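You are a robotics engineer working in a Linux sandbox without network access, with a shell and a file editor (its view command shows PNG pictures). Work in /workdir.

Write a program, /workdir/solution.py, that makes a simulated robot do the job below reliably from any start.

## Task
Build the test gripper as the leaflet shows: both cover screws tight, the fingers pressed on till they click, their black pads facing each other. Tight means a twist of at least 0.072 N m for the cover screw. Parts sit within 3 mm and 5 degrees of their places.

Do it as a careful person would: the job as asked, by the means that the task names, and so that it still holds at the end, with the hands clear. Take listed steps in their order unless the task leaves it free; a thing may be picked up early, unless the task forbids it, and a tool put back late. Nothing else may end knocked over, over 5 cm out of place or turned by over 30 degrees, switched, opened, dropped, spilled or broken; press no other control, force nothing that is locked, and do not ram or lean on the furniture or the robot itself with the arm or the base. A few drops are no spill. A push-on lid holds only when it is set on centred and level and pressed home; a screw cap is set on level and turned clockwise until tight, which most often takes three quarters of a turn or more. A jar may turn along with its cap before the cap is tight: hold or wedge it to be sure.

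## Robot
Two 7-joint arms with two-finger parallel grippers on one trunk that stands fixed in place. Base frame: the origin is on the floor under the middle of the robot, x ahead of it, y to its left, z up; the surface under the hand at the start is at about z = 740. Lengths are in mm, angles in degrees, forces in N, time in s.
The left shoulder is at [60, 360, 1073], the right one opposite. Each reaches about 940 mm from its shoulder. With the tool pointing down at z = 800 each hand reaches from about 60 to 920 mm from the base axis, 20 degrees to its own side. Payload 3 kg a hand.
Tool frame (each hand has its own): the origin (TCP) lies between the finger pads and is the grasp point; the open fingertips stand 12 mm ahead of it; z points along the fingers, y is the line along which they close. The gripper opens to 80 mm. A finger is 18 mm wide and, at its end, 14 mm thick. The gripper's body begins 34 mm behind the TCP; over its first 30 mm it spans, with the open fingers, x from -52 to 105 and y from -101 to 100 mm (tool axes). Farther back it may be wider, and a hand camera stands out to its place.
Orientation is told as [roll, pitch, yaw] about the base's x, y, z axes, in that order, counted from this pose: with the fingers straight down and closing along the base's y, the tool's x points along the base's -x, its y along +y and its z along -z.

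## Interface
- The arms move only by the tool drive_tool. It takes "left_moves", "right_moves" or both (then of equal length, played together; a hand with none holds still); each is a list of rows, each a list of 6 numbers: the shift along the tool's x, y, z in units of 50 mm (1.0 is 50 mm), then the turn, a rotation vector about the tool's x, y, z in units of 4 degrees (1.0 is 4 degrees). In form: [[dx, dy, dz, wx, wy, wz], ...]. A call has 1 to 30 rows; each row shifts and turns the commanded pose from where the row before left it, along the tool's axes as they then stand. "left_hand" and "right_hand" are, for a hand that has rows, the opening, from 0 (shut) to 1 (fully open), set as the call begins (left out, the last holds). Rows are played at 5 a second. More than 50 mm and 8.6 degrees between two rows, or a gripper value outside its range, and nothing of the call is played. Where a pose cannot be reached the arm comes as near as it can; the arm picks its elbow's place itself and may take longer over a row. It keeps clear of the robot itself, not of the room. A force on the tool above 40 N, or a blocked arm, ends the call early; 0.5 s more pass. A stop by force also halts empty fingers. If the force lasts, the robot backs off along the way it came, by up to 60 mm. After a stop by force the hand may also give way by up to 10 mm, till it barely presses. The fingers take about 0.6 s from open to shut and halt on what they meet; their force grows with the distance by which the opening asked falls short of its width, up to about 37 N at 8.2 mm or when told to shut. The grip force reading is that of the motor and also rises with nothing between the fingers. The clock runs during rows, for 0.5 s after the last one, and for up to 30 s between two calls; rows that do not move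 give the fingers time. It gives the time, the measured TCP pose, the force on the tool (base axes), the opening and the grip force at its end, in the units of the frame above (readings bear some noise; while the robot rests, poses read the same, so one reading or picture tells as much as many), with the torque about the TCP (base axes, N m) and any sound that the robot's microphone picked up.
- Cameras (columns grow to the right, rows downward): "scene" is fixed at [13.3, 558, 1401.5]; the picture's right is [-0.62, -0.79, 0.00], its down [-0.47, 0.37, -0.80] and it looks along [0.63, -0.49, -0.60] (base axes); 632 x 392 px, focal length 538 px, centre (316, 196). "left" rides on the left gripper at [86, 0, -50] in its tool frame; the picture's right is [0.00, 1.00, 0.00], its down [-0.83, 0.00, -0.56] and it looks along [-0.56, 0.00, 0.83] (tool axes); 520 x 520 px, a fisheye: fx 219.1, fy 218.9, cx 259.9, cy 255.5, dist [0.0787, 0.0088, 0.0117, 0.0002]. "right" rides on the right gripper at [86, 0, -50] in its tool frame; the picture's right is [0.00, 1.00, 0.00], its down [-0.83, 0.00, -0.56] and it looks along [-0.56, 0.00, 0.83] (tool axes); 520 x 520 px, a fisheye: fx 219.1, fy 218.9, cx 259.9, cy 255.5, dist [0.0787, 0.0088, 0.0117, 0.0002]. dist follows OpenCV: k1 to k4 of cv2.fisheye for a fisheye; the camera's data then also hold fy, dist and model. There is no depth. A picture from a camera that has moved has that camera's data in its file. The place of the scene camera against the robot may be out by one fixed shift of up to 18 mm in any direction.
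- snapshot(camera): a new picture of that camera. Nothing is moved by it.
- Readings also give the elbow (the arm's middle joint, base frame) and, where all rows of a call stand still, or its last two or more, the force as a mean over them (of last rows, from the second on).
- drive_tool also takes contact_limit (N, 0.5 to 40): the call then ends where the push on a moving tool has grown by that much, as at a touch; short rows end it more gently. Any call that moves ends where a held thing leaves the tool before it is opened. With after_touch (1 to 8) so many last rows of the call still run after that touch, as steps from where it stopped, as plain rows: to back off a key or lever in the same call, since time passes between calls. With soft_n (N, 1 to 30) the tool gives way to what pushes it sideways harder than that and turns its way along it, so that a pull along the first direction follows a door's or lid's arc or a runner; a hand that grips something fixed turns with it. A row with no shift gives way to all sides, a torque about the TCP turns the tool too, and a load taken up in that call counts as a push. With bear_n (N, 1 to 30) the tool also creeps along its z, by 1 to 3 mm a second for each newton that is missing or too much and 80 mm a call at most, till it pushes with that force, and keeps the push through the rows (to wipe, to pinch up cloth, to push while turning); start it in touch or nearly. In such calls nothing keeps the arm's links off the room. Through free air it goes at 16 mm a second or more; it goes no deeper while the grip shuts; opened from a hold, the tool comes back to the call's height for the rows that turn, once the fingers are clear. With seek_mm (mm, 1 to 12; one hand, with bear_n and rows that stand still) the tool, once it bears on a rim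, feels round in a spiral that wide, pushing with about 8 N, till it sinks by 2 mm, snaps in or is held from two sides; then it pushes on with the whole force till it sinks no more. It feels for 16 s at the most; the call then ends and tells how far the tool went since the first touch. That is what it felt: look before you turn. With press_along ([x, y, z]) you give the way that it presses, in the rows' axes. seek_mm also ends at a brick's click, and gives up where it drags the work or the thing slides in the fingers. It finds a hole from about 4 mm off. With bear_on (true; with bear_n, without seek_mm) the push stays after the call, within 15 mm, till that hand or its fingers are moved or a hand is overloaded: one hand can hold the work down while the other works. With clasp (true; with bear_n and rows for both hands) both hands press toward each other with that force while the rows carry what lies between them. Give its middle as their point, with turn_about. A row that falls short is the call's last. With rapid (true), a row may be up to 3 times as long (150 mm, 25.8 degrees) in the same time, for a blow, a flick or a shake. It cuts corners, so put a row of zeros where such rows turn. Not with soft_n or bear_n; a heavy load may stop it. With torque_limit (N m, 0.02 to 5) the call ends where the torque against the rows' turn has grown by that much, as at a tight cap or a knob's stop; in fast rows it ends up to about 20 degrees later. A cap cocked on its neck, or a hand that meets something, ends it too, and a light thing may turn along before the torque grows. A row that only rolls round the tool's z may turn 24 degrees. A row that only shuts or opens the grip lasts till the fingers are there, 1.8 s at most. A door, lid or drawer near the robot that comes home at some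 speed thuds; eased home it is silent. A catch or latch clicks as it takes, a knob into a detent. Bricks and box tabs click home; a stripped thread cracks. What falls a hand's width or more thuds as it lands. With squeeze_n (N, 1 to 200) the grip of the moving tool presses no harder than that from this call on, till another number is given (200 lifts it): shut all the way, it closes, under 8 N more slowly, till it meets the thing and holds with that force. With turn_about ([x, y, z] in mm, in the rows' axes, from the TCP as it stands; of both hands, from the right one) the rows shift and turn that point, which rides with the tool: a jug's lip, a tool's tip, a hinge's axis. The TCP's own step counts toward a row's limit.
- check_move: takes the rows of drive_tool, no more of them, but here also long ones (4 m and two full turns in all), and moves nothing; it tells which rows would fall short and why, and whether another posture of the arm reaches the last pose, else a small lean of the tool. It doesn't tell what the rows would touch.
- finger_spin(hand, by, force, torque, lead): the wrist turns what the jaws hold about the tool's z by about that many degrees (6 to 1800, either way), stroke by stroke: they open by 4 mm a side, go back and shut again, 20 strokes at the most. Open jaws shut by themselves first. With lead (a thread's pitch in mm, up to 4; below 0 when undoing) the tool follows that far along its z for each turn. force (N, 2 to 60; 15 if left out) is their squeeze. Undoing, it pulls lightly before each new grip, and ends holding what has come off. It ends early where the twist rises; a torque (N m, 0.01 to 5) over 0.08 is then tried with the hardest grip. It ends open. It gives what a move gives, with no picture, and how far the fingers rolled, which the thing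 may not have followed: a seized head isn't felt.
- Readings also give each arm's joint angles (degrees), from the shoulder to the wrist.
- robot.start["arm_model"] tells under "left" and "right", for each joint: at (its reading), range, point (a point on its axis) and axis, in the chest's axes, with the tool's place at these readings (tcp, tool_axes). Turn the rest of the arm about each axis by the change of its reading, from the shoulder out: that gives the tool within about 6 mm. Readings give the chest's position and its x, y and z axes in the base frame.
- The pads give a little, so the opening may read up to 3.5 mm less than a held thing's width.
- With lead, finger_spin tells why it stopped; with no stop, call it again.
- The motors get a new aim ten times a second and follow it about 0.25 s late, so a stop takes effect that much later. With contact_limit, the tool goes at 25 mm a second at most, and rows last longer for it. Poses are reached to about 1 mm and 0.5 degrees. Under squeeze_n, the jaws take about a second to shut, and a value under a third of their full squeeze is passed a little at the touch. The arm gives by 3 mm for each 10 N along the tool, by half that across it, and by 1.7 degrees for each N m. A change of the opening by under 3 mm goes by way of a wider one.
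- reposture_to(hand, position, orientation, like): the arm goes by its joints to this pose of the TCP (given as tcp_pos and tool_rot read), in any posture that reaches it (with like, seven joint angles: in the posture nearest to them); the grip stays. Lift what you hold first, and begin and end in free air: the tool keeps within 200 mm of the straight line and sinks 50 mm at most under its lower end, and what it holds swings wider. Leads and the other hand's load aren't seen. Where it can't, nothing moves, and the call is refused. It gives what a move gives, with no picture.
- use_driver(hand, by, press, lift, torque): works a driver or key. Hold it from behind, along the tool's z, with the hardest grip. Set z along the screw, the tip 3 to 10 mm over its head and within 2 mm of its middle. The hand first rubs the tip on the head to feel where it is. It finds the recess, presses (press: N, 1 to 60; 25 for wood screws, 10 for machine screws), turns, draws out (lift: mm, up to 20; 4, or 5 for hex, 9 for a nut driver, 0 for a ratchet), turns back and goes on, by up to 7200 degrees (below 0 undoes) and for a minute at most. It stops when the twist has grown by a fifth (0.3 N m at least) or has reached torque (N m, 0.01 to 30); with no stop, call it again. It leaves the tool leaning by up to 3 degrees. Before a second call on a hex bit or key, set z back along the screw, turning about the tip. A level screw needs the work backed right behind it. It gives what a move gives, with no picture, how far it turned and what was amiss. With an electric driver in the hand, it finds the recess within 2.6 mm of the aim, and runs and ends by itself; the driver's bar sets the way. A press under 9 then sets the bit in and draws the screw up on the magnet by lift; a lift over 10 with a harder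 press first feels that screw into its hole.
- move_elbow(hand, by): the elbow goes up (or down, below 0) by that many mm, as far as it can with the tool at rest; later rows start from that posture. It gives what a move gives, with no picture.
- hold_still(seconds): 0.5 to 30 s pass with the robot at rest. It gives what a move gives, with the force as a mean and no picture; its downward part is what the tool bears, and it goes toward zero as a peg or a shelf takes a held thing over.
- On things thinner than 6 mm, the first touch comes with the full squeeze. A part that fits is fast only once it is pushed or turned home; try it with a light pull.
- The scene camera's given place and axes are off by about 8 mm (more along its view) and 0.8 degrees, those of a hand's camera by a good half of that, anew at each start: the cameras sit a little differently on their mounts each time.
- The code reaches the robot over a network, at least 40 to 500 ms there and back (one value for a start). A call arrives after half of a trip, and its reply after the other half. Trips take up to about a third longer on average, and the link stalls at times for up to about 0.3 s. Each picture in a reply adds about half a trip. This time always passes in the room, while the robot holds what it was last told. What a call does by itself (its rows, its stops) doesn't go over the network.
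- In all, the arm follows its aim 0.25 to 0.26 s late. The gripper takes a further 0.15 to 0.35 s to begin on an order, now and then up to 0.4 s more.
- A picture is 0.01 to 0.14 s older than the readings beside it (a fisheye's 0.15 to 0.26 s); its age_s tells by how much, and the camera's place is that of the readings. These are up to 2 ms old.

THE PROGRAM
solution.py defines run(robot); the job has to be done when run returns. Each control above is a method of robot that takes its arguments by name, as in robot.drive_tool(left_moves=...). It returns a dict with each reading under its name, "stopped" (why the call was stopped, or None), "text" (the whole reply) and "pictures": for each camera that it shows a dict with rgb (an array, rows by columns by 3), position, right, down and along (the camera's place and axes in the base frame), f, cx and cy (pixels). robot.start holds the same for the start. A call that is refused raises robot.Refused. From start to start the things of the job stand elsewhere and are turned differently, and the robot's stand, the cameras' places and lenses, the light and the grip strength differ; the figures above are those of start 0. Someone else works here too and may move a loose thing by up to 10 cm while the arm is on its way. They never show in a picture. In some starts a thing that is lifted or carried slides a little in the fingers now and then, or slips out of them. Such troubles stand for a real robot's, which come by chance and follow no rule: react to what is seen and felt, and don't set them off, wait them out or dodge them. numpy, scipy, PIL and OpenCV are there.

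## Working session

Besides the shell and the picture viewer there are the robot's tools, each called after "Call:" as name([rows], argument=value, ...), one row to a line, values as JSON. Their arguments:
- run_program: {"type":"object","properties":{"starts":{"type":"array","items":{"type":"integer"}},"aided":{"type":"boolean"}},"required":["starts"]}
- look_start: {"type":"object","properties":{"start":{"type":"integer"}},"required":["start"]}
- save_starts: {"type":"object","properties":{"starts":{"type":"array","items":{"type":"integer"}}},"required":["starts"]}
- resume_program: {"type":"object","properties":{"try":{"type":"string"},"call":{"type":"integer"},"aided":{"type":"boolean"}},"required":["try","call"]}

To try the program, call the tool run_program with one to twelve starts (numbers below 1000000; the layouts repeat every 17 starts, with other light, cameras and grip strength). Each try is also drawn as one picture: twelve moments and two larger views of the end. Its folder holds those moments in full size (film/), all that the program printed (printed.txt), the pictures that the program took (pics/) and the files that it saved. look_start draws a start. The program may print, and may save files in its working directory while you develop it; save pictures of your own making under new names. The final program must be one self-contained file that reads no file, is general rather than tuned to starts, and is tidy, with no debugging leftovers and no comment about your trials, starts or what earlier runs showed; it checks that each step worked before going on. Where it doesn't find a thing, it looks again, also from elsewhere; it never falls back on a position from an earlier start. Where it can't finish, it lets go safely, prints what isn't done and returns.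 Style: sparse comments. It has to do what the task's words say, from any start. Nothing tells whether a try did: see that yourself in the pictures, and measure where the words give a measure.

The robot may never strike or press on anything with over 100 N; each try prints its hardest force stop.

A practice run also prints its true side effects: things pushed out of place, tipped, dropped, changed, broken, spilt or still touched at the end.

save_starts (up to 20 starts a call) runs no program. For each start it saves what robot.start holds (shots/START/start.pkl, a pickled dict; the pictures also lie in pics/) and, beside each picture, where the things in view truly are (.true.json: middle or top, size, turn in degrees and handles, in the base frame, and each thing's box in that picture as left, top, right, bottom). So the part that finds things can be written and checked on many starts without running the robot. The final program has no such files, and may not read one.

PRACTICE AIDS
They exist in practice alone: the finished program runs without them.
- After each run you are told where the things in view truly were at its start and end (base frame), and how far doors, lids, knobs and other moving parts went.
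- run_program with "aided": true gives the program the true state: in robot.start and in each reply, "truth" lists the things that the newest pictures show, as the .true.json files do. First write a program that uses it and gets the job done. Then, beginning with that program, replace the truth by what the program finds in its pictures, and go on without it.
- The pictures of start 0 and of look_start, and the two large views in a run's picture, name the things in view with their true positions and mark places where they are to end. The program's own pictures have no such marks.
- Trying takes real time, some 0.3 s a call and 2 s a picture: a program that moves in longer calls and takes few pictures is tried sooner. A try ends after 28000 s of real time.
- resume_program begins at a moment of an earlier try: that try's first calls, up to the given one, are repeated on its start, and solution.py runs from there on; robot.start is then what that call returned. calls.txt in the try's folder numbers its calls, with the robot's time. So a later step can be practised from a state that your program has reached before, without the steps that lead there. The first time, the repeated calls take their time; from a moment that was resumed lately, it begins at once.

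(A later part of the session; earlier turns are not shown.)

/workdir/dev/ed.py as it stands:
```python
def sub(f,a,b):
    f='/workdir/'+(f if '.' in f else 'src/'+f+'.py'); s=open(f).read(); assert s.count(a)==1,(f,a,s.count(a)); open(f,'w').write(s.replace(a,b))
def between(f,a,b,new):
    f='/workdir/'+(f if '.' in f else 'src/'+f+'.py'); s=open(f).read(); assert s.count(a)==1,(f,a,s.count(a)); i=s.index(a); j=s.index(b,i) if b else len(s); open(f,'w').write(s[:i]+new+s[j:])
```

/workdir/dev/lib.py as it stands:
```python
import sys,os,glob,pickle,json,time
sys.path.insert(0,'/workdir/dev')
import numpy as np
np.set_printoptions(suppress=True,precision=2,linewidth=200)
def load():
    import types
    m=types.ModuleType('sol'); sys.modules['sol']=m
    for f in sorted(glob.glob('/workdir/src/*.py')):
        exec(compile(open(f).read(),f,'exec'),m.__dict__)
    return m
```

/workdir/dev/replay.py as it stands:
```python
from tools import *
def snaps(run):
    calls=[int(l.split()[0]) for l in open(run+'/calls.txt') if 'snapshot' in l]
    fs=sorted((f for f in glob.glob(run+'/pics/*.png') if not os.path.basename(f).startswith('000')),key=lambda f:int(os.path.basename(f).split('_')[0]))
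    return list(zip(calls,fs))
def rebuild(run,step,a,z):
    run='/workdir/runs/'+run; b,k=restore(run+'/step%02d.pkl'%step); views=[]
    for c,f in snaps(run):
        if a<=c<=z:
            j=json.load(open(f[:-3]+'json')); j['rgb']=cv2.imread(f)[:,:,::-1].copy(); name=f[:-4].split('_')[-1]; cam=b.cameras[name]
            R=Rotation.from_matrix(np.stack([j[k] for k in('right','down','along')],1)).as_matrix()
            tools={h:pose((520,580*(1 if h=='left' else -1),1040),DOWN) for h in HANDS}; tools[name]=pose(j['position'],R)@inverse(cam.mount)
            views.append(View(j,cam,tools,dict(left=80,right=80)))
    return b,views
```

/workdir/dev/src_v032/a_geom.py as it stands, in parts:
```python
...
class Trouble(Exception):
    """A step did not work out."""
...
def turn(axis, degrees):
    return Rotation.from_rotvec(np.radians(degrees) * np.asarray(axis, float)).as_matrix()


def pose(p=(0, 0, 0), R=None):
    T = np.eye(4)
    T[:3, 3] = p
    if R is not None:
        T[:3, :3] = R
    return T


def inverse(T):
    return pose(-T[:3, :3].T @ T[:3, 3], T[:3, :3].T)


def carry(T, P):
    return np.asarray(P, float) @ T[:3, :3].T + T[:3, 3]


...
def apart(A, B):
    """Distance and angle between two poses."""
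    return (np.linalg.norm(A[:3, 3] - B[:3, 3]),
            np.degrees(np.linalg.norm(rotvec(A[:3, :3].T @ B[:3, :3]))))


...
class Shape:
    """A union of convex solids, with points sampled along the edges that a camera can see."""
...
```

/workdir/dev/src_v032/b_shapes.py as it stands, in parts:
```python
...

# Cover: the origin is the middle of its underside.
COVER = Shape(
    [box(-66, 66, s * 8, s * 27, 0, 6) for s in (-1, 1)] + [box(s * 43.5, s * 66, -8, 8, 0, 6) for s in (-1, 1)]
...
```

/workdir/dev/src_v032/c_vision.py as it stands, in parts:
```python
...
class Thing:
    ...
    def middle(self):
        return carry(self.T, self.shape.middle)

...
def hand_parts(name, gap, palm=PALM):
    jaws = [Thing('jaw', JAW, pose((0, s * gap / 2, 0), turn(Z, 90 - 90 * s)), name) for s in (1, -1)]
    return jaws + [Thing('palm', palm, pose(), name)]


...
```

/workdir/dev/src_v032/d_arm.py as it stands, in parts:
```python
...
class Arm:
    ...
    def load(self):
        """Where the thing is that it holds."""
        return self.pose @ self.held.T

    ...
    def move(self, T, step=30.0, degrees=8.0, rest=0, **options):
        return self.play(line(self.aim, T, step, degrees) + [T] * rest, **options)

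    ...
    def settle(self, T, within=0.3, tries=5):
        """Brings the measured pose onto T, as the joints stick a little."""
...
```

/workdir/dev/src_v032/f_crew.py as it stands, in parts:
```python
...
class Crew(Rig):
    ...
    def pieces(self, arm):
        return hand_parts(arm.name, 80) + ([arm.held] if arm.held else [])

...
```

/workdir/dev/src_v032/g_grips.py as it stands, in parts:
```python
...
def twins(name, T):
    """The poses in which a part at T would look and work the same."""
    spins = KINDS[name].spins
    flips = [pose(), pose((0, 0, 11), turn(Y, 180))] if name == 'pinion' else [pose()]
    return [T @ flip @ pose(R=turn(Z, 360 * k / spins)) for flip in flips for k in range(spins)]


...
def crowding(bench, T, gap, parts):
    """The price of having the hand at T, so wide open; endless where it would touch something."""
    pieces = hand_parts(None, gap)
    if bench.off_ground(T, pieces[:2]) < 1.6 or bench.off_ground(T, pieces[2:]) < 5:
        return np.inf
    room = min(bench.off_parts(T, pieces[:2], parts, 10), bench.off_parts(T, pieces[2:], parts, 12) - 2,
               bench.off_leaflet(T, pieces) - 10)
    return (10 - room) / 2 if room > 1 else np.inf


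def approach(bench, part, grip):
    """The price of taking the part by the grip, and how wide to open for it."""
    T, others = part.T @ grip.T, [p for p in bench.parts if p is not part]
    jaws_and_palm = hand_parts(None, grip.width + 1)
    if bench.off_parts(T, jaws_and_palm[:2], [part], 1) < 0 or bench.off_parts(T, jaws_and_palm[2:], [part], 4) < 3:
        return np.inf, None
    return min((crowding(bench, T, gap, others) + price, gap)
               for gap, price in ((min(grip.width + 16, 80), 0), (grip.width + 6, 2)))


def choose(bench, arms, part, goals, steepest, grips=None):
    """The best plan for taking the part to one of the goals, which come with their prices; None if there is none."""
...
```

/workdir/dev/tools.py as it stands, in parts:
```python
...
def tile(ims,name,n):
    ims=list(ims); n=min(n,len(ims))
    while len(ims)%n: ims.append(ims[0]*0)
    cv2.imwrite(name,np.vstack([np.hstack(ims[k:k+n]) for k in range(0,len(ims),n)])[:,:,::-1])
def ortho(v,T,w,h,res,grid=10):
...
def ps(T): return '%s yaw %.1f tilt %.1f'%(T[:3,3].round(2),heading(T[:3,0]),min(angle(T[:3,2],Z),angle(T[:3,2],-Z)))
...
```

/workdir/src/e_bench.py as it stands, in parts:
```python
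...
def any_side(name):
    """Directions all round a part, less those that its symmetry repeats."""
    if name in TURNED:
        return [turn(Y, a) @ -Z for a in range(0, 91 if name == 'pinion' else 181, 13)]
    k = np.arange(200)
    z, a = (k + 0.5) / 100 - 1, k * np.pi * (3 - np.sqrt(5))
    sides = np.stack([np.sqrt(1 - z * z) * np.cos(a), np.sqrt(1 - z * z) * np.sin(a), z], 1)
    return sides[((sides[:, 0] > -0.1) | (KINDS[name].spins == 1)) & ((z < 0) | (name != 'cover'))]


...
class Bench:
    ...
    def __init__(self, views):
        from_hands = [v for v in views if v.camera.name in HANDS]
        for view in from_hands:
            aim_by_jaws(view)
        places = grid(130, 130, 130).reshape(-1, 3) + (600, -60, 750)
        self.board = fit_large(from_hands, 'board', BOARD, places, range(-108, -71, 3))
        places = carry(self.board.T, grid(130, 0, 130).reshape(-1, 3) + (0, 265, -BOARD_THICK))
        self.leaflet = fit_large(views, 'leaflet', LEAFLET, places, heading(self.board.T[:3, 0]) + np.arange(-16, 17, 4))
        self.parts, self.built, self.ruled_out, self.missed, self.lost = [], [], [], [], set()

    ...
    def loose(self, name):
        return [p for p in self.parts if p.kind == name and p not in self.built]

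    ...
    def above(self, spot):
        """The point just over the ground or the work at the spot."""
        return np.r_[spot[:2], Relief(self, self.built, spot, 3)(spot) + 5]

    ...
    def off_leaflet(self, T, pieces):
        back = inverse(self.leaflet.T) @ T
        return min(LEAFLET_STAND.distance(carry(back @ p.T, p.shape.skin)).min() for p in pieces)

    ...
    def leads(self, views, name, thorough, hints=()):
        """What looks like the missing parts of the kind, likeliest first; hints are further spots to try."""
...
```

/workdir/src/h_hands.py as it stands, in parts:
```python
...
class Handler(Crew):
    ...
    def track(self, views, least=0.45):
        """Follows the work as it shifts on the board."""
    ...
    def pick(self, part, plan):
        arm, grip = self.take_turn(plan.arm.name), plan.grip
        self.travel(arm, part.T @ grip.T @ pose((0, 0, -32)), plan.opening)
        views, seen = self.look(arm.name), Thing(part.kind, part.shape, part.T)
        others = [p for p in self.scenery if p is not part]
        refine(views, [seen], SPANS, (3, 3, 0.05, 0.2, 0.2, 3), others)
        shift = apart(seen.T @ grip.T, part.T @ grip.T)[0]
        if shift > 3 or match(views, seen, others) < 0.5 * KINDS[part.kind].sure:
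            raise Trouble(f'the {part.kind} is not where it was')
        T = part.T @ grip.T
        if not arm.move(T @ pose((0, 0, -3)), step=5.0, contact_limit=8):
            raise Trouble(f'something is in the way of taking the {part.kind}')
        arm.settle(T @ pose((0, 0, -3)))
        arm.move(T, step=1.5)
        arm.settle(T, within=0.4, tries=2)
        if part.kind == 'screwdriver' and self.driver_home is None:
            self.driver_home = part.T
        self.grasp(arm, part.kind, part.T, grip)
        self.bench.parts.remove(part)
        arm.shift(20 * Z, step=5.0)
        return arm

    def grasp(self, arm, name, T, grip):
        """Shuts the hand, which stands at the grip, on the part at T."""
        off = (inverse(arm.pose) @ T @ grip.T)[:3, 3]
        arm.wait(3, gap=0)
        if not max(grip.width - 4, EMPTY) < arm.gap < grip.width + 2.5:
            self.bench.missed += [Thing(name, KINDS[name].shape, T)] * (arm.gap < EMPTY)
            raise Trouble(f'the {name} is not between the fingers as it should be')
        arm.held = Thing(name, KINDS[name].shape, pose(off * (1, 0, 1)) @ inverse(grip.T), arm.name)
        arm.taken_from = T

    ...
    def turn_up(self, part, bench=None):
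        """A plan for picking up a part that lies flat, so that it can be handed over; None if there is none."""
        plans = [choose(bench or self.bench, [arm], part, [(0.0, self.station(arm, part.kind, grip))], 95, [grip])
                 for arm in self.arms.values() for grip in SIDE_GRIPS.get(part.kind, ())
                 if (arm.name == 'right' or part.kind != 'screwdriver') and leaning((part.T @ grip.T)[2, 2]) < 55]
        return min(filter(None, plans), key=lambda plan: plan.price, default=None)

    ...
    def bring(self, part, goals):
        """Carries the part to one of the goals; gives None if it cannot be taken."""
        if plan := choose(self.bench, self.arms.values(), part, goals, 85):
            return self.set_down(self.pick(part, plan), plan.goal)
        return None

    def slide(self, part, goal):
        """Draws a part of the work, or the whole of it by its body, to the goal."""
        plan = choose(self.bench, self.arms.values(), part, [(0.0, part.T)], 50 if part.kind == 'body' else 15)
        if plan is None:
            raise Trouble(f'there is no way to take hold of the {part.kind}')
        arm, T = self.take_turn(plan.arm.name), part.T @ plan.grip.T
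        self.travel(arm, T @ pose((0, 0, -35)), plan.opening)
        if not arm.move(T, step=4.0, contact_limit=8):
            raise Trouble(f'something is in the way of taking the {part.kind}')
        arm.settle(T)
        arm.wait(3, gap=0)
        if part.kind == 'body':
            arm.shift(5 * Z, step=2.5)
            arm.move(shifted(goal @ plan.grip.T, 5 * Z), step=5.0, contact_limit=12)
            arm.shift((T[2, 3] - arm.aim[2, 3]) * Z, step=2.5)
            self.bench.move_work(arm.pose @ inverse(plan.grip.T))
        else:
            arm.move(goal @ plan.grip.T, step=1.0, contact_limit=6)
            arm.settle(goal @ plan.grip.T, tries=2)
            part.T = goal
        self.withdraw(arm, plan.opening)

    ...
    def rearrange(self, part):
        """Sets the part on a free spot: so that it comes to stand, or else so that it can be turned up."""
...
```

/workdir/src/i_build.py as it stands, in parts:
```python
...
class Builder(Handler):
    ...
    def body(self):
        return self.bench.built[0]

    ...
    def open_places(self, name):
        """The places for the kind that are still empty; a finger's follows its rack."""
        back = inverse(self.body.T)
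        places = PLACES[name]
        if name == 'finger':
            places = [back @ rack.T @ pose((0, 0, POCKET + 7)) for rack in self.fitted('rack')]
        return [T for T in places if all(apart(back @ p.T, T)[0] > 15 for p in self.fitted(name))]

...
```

View /workdir/runs/035_start75/film.png

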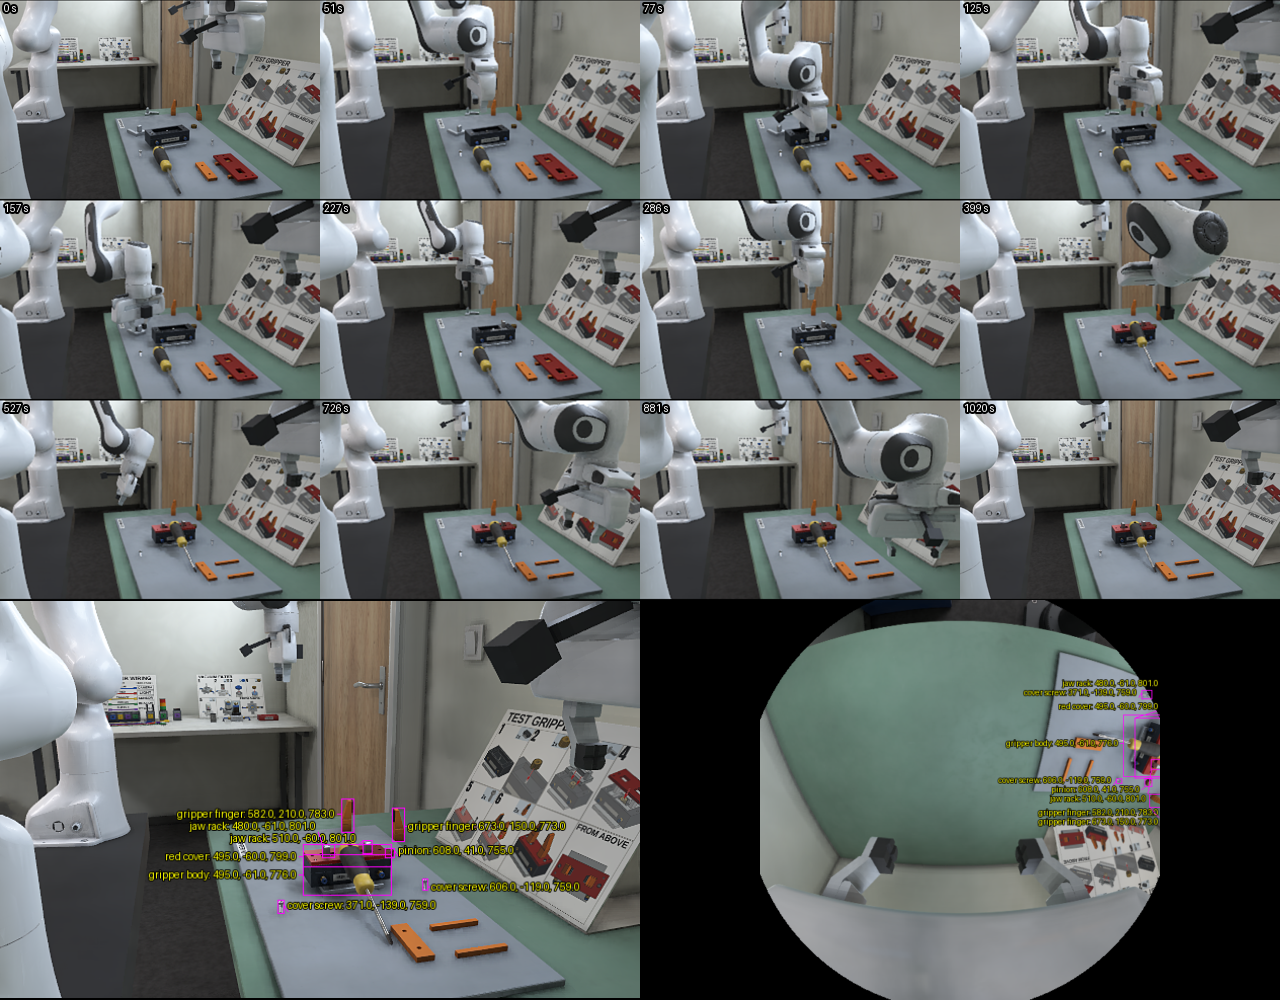

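```bash
cd /workdir/dev; export OMP_NUM_THREADS=1 OPENBLAS_NUM_THREADS=1; cat > /tmp/a.py <<'E'
from replay import *
ims=[]
for run,step,a,z in (('035_start71',11,583,594),('035_start73',9,578,586),('035_start81',10,530,541)):
    b,views=rebuild(run,step,a,z)
    for v in views[:3]:
        ims.append(cv2.resize((255*(v.rgb[60:460,60:460]/255.)**0.75).astype(np.uint8),(500,500),interpolation=cv2.INTER_CUBIC)[::-1,::-1])
tile(ims,'/tmp/s.png',3)
E
PYTHONPATH=.:$PYTHONPATH python /tmp/a.py; grep -E "hover|grasp" ../runs/035_start71/log.txt | tail -12; grep -E "locate screwdriver|hover" ../runs/035_start71/log.txt | head -5
```

```text
 558  966     hover 0.71 [-125.6   15.4 -207.3] off [-0.8 -0.4  0.5]
 559  967     grasped left 18.4
 604 1046     hover 0.59 [ 0.5 -0.5 -0. ] off [ 0.  -0.1 -0.5]
 605 1048     TROUBLE in grasp the screwdriver is not between the fingers as it should be
 637 1099     hover 0.59 [ 0.4 -0.6 -0. ] off [ 0.1 -0.4 -0.3]
 638 1101     TROUBLE in grasp the screwdriver is not between the fingers as it should be
 665 1147     hover 0.58 [ 0.6 -0.4  0.1] off [-0.2  0.1  0. ]
 666 1148     TROUBLE in grasp the screwdriver is not between the fingers as it should be
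 696 1197     hover 0.62 [ 0.7 -0.6 -0. ] off [-0.5  0.1  0.3]
 697 1199     TROUBLE in grasp the screwdriver is not between the fingers as it should be
 728 1251     hover 0.59 [ 0.7 -0.9 -0.1] off [-0.7  0.1 -0.1]
 729 1252     TROUBLE in grasp the screwdriver is not between the fingers as it should be
  42   70       hover 0.82 [-0.7  0.1 -0. ] off [-0.2  0.5 -0.2]
  94  149     hover 0.60 [-0.4 -0.2 -0. ] off [-0.4  0.2 -0.1]
 143  227     hover 0.65 [0.3 0.6 0. ] off [-0.1 -1.  -0.6]
 212  347     hover 0.81 [0. 0. 0.] off [0.4 0.5 0.1]
 258  425     hover 0.83 [-0.2 -0.   0. ] off [ 0.7  0.6 -0.7]
```

View /tmp/s.png

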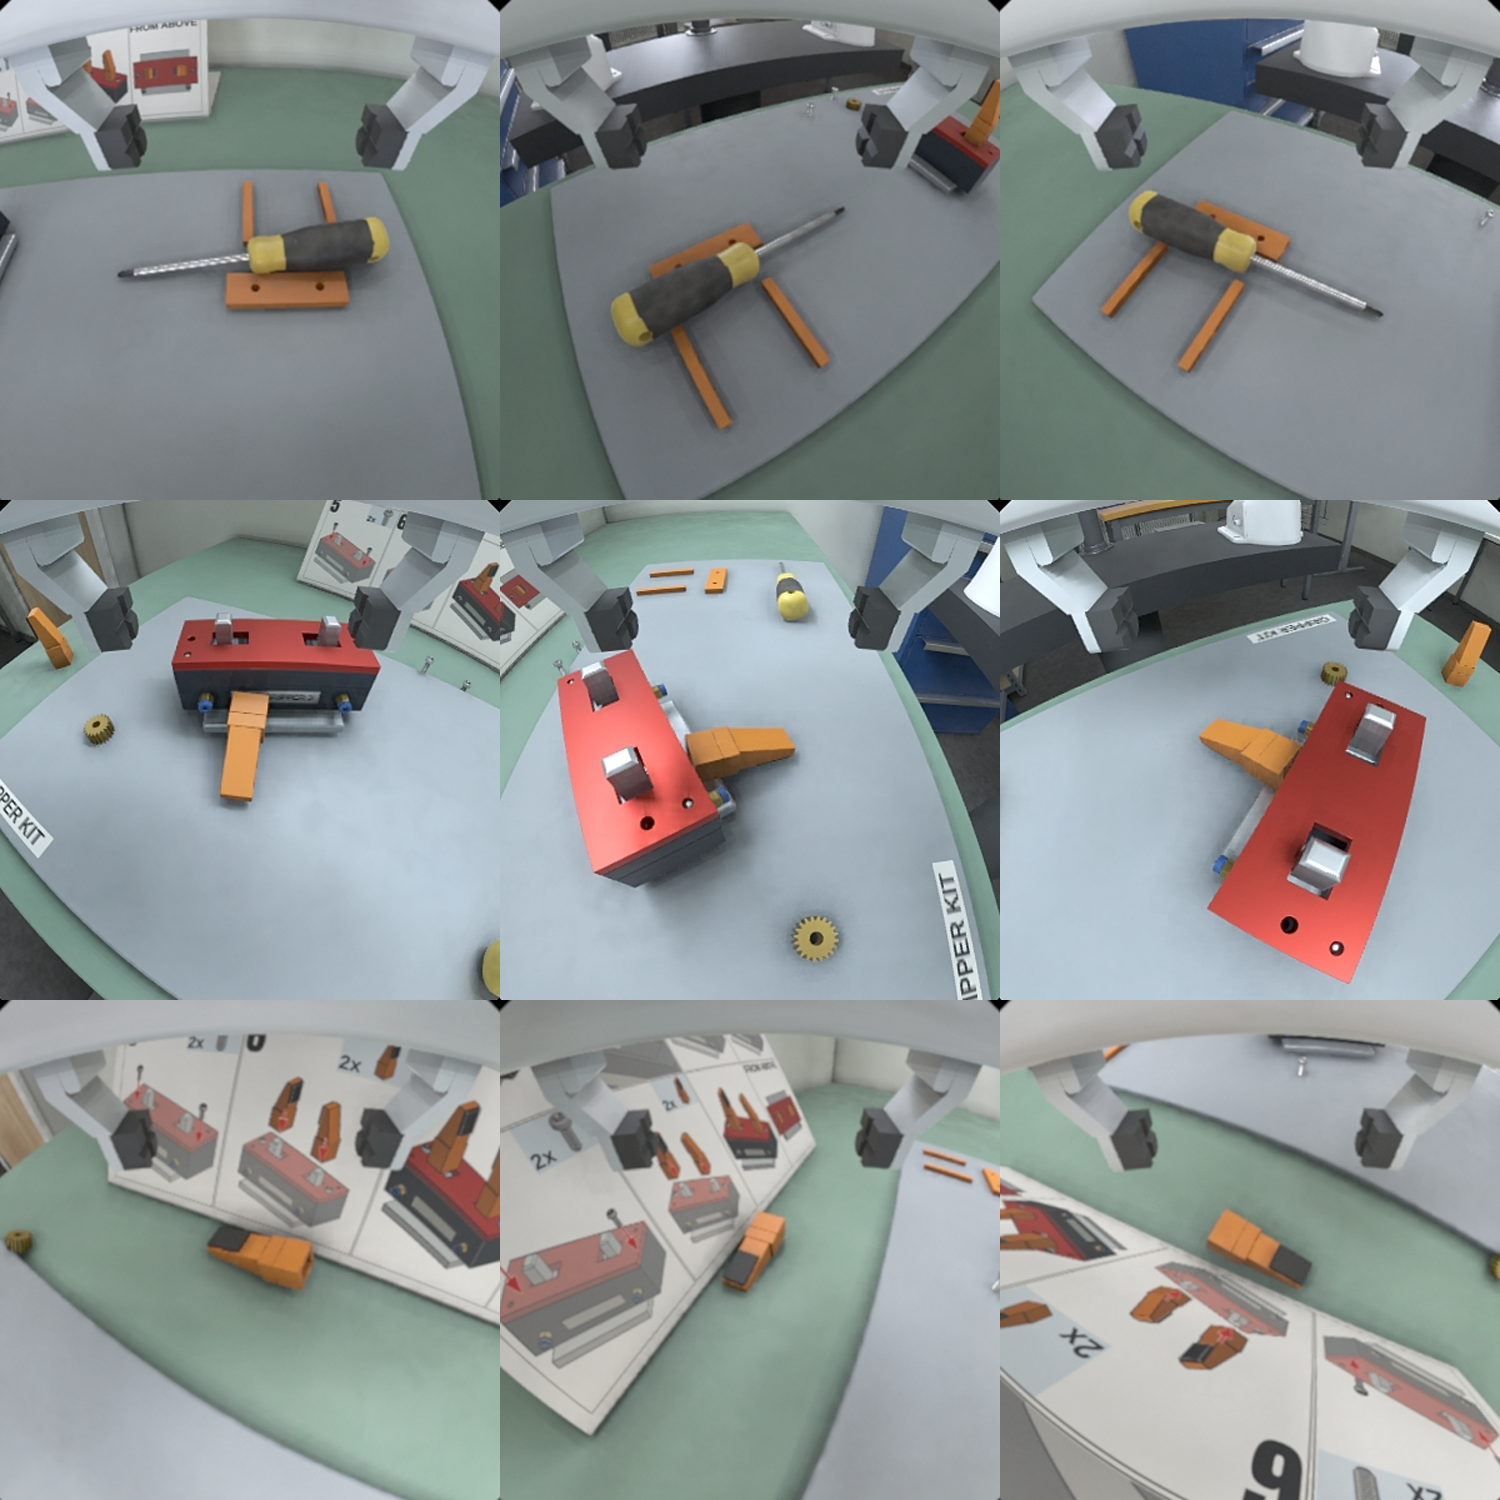

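```bash
cd /workdir/dev; export OMP_NUM_THREADS=1 OPENBLAS_NUM_THREADS=1; grep -h -A14 '"kit screwdriver"' ../shots/0/pics/000_scene.true.json | tr -d ' \n' | cut -c1-400; echo; python - <<'E'
import json,glob
for f in glob.glob('/workdir/shots/3/pics/*.true.json')[:1]:
    for t in json.load(open(f))['things']:
        if 'driver' in t['name'] or 'body' in t['name']: print(t)
E
cat > /tmp/a.py <<'E'
from replay import *
import sys
ims=[]
b,views=rebuild('035_start73',9,578,586); B=b; B.track(views,FAINT)
T=B.body.T
for v in views:
    for s in (1,-1):
        if s*carry(inverse(T),v.pose[:3,3])[1]>60:
            ims.append(ortho(v,T@pose((0,s*27,-23),turn(X,90)),150,60,.2)); ims.append(ortho(v,T@pose((0,s*38,-23),turn(X,90)),150,60,.2))
    ims.append(ortho(v,T@pose((0,-30,-25)),150,60,.2)); ims.append(ortho(v,T@pose((0,30,-25)),150,60,.2))
tile(ims,'/tmp/s.png',2)
E
PYTHONPATH=.:$PYTHONPATH python /tmp/a.py
```

```text
{"time_s":0.0,"things":[{"name":"gripperbody","centre":[655.0,-81.0,776.0],"size":[132.0,84.0,52.0],"yaw":-180.0,"tilt":0,"foot_top_z":[750.0,801.0],"box":[334,162,399,218]},{"name":"pinion","centre":[698.0,45.0,755.0],"size":[20.0,20.0,11.0],"yaw":-175.0,"tilt":0,"foot_top_z":[750.0,761.0],"box":[297,204,308,215]},{"name":"redcover","centre":[640.0,-230.0,761.0],"size":[132.0,54.0,6.0],"yaw":-90.

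{'name': 'gripper body', 'centre': [581.0, -82.0, 776.0], 'size': [132.0, 84.0, 52.0], 'yaw': -179.0, 'tilt': 0, 'foot_top_z': [750.0, 801.0], 'box': [239, 175, 316, 227]}
{'name': 'kit screwdriver', 'centre': [457.0, -274.0, 765.0], 'size': [204.0, 34.0, 31.0], 'yaw': -90.0, 'tilt': 0, 'foot_top_z': [750.0, 781.0], 'handles': [[457.0, -218.0, 765.0]], 'box': [347, 130, 377, 188]}
```

View /tmp/s.png

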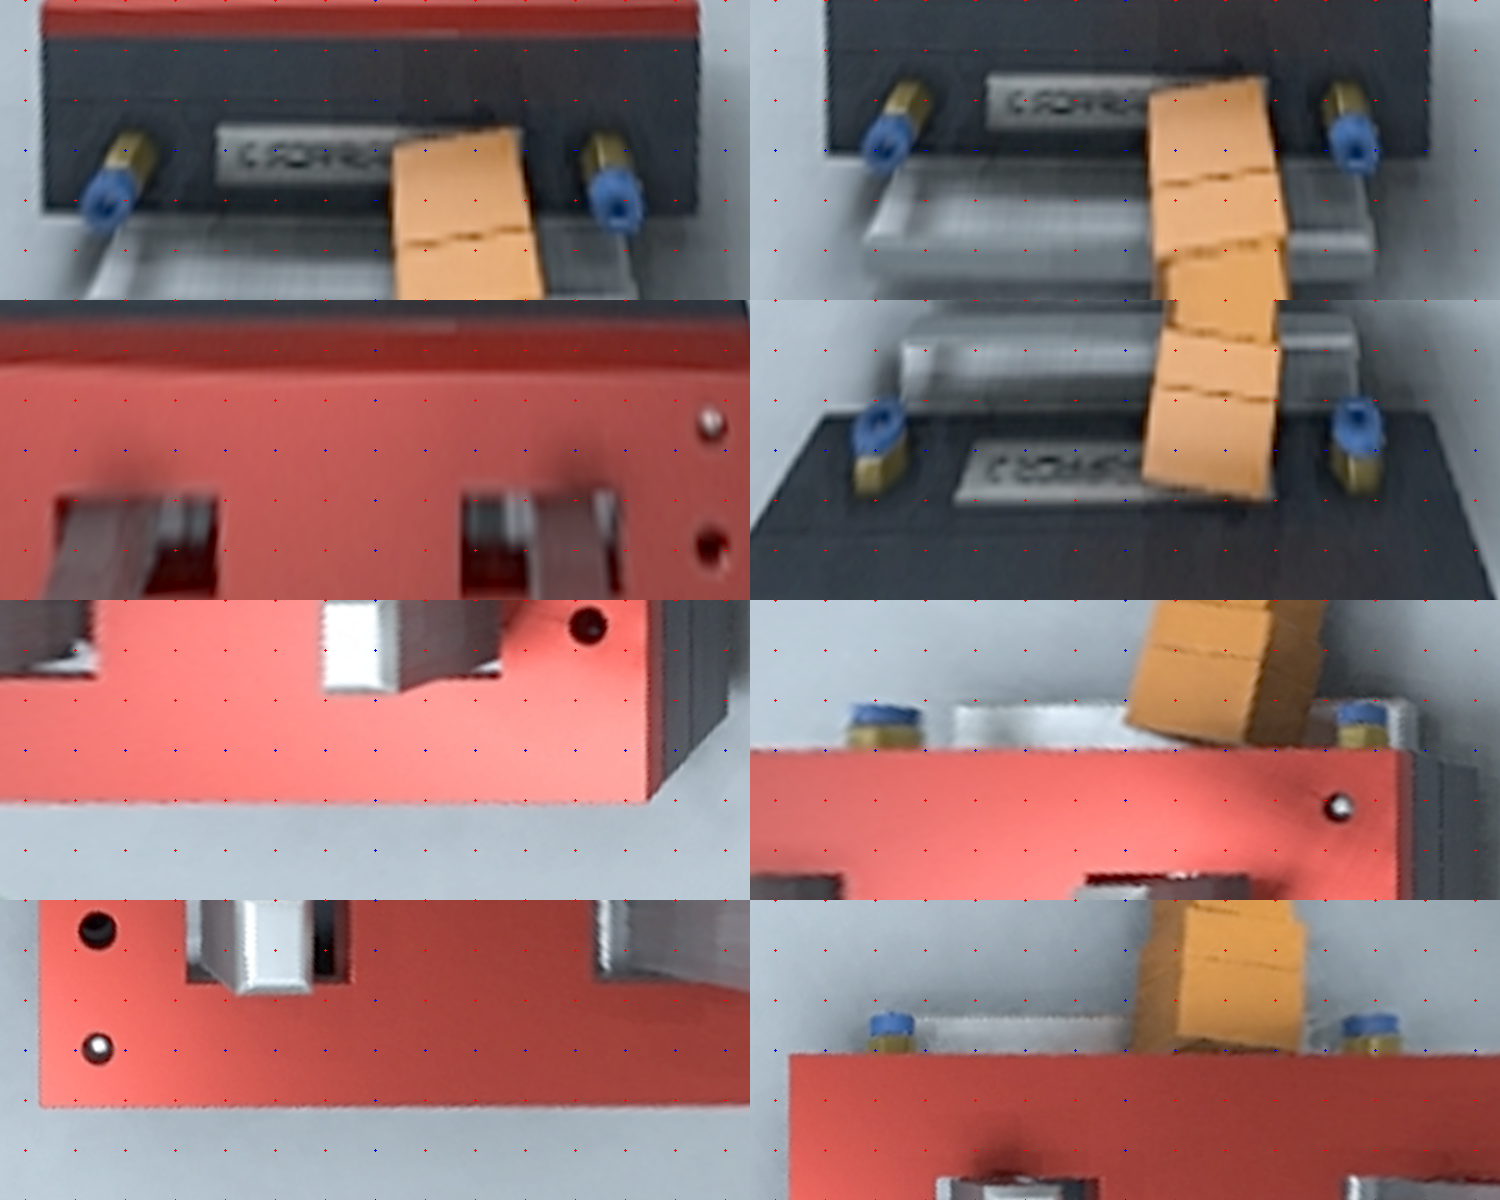

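```bash
cd /workdir/dev; export OMP_NUM_THREADS=1 OPENBLAS_NUM_THREADS=1; cat > /tmp/e.py <<'E'
from ed import *
sub('b_shapes','''
# Cover: the origin''','''
# The body's air ports are on one side or the other; they only count for keeping clear.
PORTS = Shape([box(x - 5, x + 5, s * 27, s * 39, -29, -19) for x in (-47, 47) for s in (-1, 1)], step=5.0)
BODY.skin = np.vstack([BODY.skin, PORTS.skin])

# Cover: the origin''')
sub('e_bench','''    if name in TURNED:
        return [turn(Y, a) @ -Z for a in range(0, 91 if name == 'pinion' else 181, 13)]
''','''    if name in TURNED:
        pitches = {'screwdriver': range(51, 124, 4), 'pinion': range(0, 91, 13), 'screw': range(0, 181, 13)}
        return [turn(Y, pitch) @ -Z for pitch in pitches[name]]
''')
sub('e_bench',"self.parts, self.built, self.ruled_out, self.missed, self.lost = [], [], [], [], set()",
 "self.parts, self.built, self.lost = [], [], set()\n        self.ruled_out, self.missed, self.balked = [], [], []")
sub('g_grips',"bench.off_leaflet(T, pieces) - 10)","bench.off_leaflet(T, pieces[:2]) - 2, bench.off_leaflet(T, pieces[2:]) - 8)")
sub('g_grips','''    jaws_and_palm = hand_parts(None, grip.width + 1)
''','''    jaws_and_palm = hand_parts(None, grip.width + 1)
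    if sum(np.less(apart(T, failed), (8, 25)).all() for failed in bench.balked) > 1:
        return np.inf, None
''')
sub('g_grips','''"""The price of taking the part by the grip, and how wide to open for it."""''','''"""The price of taking the part by the grip, and how wide to open for it; what has failed twice is left alone."""''')
sub('h_hands','''        if not arm.move(T @ pose((0, 0, -3)), step=5.0, contact_limit=8):
            raise Trouble(f'something is in the way of taking the {part.kind}')
''','''        self.reach(arm, part, T, 3)
''')
sub('h_hands','''        arm.settle(T @ pose((0, 0, -3)))
        arm.move(T, step=1.5)''','''        arm.move(T, step=1.5)''')
sub('h_hands','''        if not arm.move(T, step=4.0, contact_limit=8):
            raise Trouble(f'something is in the way of taking the {part.kind}')
        arm.settle(T)
''','''        self.reach(arm, part, T)
''')
sub('h_hands','''    def grasp(self, arm, name, T, grip):''','''    def reach(self, arm, part, T, short=0.0):
        """Takes the open hand the last stretch to T, or so far short of it."""
        if not arm.move(T @ pose((0, 0, -short)), step=4.5, contact_limit=8):
            self.bench.balked.append(T)
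            raise Trouble(f'something is in the way of taking the {part.kind}')
        arm.settle(T @ pose((0, 0, -short)))

    def grasp(self, arm, name, T, grip):''')
between('h_hands',"        if not max(grip.width - 4, EMPTY)","        arm.held = Thing(name","""        if not max(grip.width - (10 if name == 'screwdriver' else 4), EMPTY) < arm.gap < grip.width + 2.5:
            self.bench.balked.append(T @ grip.T)
            self.bench.missed += [Thing(name, KINDS[name].shape, T)] * (arm.gap < EMPTY)
            raise Trouble(f'the fingers stop at {arm.gap:.0f} mm, which does not suit the {name}')
""")
sub('h_hands','''                return None
        raise Trouble(f'there is no way to take hold of the {part.kind}')''','''                return None
        bench.balked.clear()
        raise Trouble(f'there is no way to take hold of the {part.kind}')''')
E
PYTHONPATH=.:$PYTHONPATH python /tmp/e.py; echo "Bench.balked=_Lazy('balked',list)" >> tools.py
cat > /tmp/a.py <<'E'
from replay import *
def P(p): return p and '%s price %.1f grip %.0f w%.0f open %.0f tool %s'%(p.arm.name,p.price,p.grip.price,p.grip.width,p.opening,'')
for run,step,a,z,spot in (('035_start81',10,530,541,(740,82,750)),('035_start73',9,578,586,(560,9,765))):
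    B,views=rebuild(run,step,a,z); b=B.bench; b.lost={'finger'}
    if '73' in run: B.track(views,FAINT)
    gone=min(b.loose('finger'),key=lambda p:np.linalg.norm(p.middle-B.body.middle)); b.parts.remove(gone)
    t=b.leads(views,'finger',True,[np.array(spot,float)])[0]; b.parts.append(t); print(run,ps(t.T),t.middle, 'leaflet gap',b.off_leaflet(pose(),[t]))
    t0=time.time()
    goals=[(0.0,T) for place in B.open_places('finger') for T in twins('finger',B.body.T@place)]
    print(' direct',P(choose(b,B.arms.values(),t,goals,32)),' turn_up',P(B.turn_up(t)))
    B.bring=lambda part,goals:(print(' bring',P(p:=choose(b,B.arms.values(),part,goals,85)),p and ps(part.T@p.grip.T)),p)[1]
    B.make_room=lambda p:print(' make room')
    B.rearrange(t); print(time.time()-t0)
E
PYTHONPATH=.:$PYTHONPATH python /tmp/a.py
cat > /tmp/b.py <<'E'
from replay import *
for run,step,a,z,spot,real in (('035_start75',8,253,262,(496,-220),''),('035_start75',8,263,281,None,''),('035_start73',8,301,310,(597,72),(528,-17,785)),('035_start73',8,311,329,None,'')):
    B,views=rebuild(run,step,a,z); b=B.bench; name='screwdriver'
    b.lost={name}; b.parts.remove(b.loose(name)[0])
    loc=b.locate
    def L(*a):
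        t=time.time(); r=loc(*a); print('     loc',a[2].round(),a[3],'%.2f'%r[0],r[1] and ps(r[1].T),r[1] and carry(r[1].T,(0,0,113)).round(),'%.1fs'%(time.time()-t)); return r
    b.locate=L
    print(run,len(views),'real',real)
    for t in b.leads(views,name,True,[b.above(np.r_[spot,0.])] if spot else [b.above(s) for s in carry(B.body.T,NOOKS)]): print('  lead',t.middle.round())
E
PYTHONPATH=.:$PYTHONPATH timeout 500 python /tmp/b.py
```

```text
035_start81 [742.11  48.73 755.96] yaw 93.3 tilt 75.3 [740.3   80.91 748.79] leaflet gap 8.400495034581622
 direct None  turn_up None
 bring None None
 make room
2.4302330017089844
035_start73 [ 590.1  -205.66  787.52] yaw -5.4 tilt 72.1 [ 588.75 -237.06  777.4 ] leaflet gap 225.00063209007493
 direct None  turn_up right price 17.6 grip 0 w19 open 35 tool 
 bring right price 20.0 grip 5 w19 open 35 tool  [ 588.37 -224.43  786.36] yaw -95.5 tilt 2.9
2.3032147884368896
035_start75 3 real 
     loc [ 487. -156.  780.] 16 0.18 [ 484.57 -260.01  749.68] yaw -96.8 tilt 64.5 [ 497. -159.  798.] 6.5s
     loc [ 496. -220.  755.] 32 0.18 [ 494.42 -292.18  750.88] yaw -88.3 tilt 73.8 [ 491. -184.  782.] 11.6s
035_start75 6 real 
     loc [ 491. -168.  780.] 16 0.23 [ 494.69 -285.52  753.73] yaw -88.4 tilt 74.1 [ 492. -177.  785.] 6.5s
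     loc [495. -61. 807.] 32 0.17 [474.92  21.97 871.56] yaw -84.1 tilt 63.6 [485. -79. 821.] 11.9s
     loc [443. -61. 807.] 32 0.04 [ 465.01 -202.45  833.98] yaw -90.3 tilt 89.6 [466. -89. 835.] 11.4s
     loc [547. -61. 807.] 32 0.02 [449.49 -29.8  764.1 ] yaw 180.0 tilt 54.7 [542. -30. 829.] 13.5s
     loc [ 495. -111.  755.] 32 0.14 [ 486.02 -245.12  754.76] yaw -95.8 tilt 64.8 [ 496. -143.  803.] 13.0s
     loc [ 443. -111.  755.] 32 0.09 [556.63 -87.53 807.78] yaw -0.7 tilt 87.1 [444. -86. 813.] 12.6s
     loc [ 547. -111.  755.] 32 0.06 [408.61 -97.68 758.52] yaw 171.5 tilt 87.1 [ 520. -114.  764.] 12.5s
     loc [494. -11. 755.] 32 0.04 [436.79 -17.32 746.74] yaw -178.1 tilt 53.1 [527. -14. 815.] 12.7s
     loc [442. -11. 755.] 32 0.12 [540.16 -16.83 758.41] yaw -0.3 tilt 87.1 [427. -16. 764.] 12.6s
     loc [546. -11. 755.] 32 0.00 None None 11.6s
     loc [403. -62. 755.] 32 0.06 [530.67 -30.25 802.27] yaw -179.9 tilt 89.8 [418. -30. 802.] 14.7s
     loc [587. -61. 755.] 32 0.10 [444.14 -29.44 807.82] yaw -179.5 tilt 87.1 [557. -28. 813.] 15.6s
035_start73 3 real (528, -17, 785)
     loc [365. 104. 770.] 16 0.14 [446.28 184.99 748.54] yaw 53.5 tilt 87.2 [379.  94. 754.] 7.7s
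     loc [ 402. -120.  770.] 16 0.19 [431.13  -4.66 748.37] yaw 78.8 tilt 87.1 [ 409. -115.  754.] 7.4s
     loc [796.  30. 770.] 16 0.08 [672.94  66.77 748.43] yaw 159.8 tilt 87.2 [779.  28. 754.] 7.5s
     loc [597.  72. 816.] 32 0.05 [670.98   9.5  798.44] yaw -57.2 tilt 87.0 [610. 104. 804.] 13.4s
035_start73 6 real 
     loc [519. -26. 780.] 16 0.44 [587.43  61.91 809.77] yaw -126.9 tilt 75.6 [522. -26. 782.] 7.5s
     loc [625.  22. 807.] 32 0.06 [562.92 143.11 824.46] yaw 111.9 tilt 87.2 [605.  38. 830.] 14.3s
     loc [651. -23. 807.] 32 0.03 [564.23  44.01 774.27] yaw -59.7 tilt 87.4 [621. -53. 769.] 16.6s
     loc [600.  67. 807.] 32 0.04 [615.58 -32.5  765.27] yaw -64.8 tilt 63.6 [572.  59. 816.] 14.1s
     loc [669.  47. 755.] 32 0.00 None None 15.4s
     loc [695.   1. 755.] 32 0.04 [635.45  70.02 799.4 ] yaw 119.7 tilt 88.4 [691. -28. 803.] 15.9s
     loc [643.  92. 755.] 32 0.01 [677.47   6.37 767.76] yaw -48.0 tilt 57.3 [614.  77. 829.] 14.1s
     loc [582.  -3. 755.] 32 0.03 [620.65 -35.64 760.15] yaw -44.1 tilt 50.9 [558.  25. 831.] 14.4s
     loc [608. -48. 755.] 32 0.08 [567.1   34.91 758.43] yaw 119.5 tilt 87.1 [623. -63. 764.] 15.1s
     loc [556.  42. 755.] 32 0.00 None None 13.9s
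     loc [671. -58. 755.] 32 0.05 [579.99  34.29 799.14] yaw 123.9 tilt 87.2 [643. -59. 805.] 16.4s
     loc [580. 102. 755.] 32 0.07 [612.05 -27.55 802.71] yaw -65.2 tilt 87.2 [565.  75. 808.] 14.8s
  lead [528. -17. 784.]
```

```bash
cd /workdir; ls; wc -l src/*.py; nproc
```

```text
dev
pics
runs
shots
solution.py
src
start0
   192 src/a_geom.py
    98 src/b_shapes.py
   288 src/c_vision.py
   206 src/d_arm.py
   311 src/e_bench.py
   120 src/f_crew.py
   185 src/g_grips.py
   336 src/h_hands.py
   289 src/i_build.py
  2025 total
2
```

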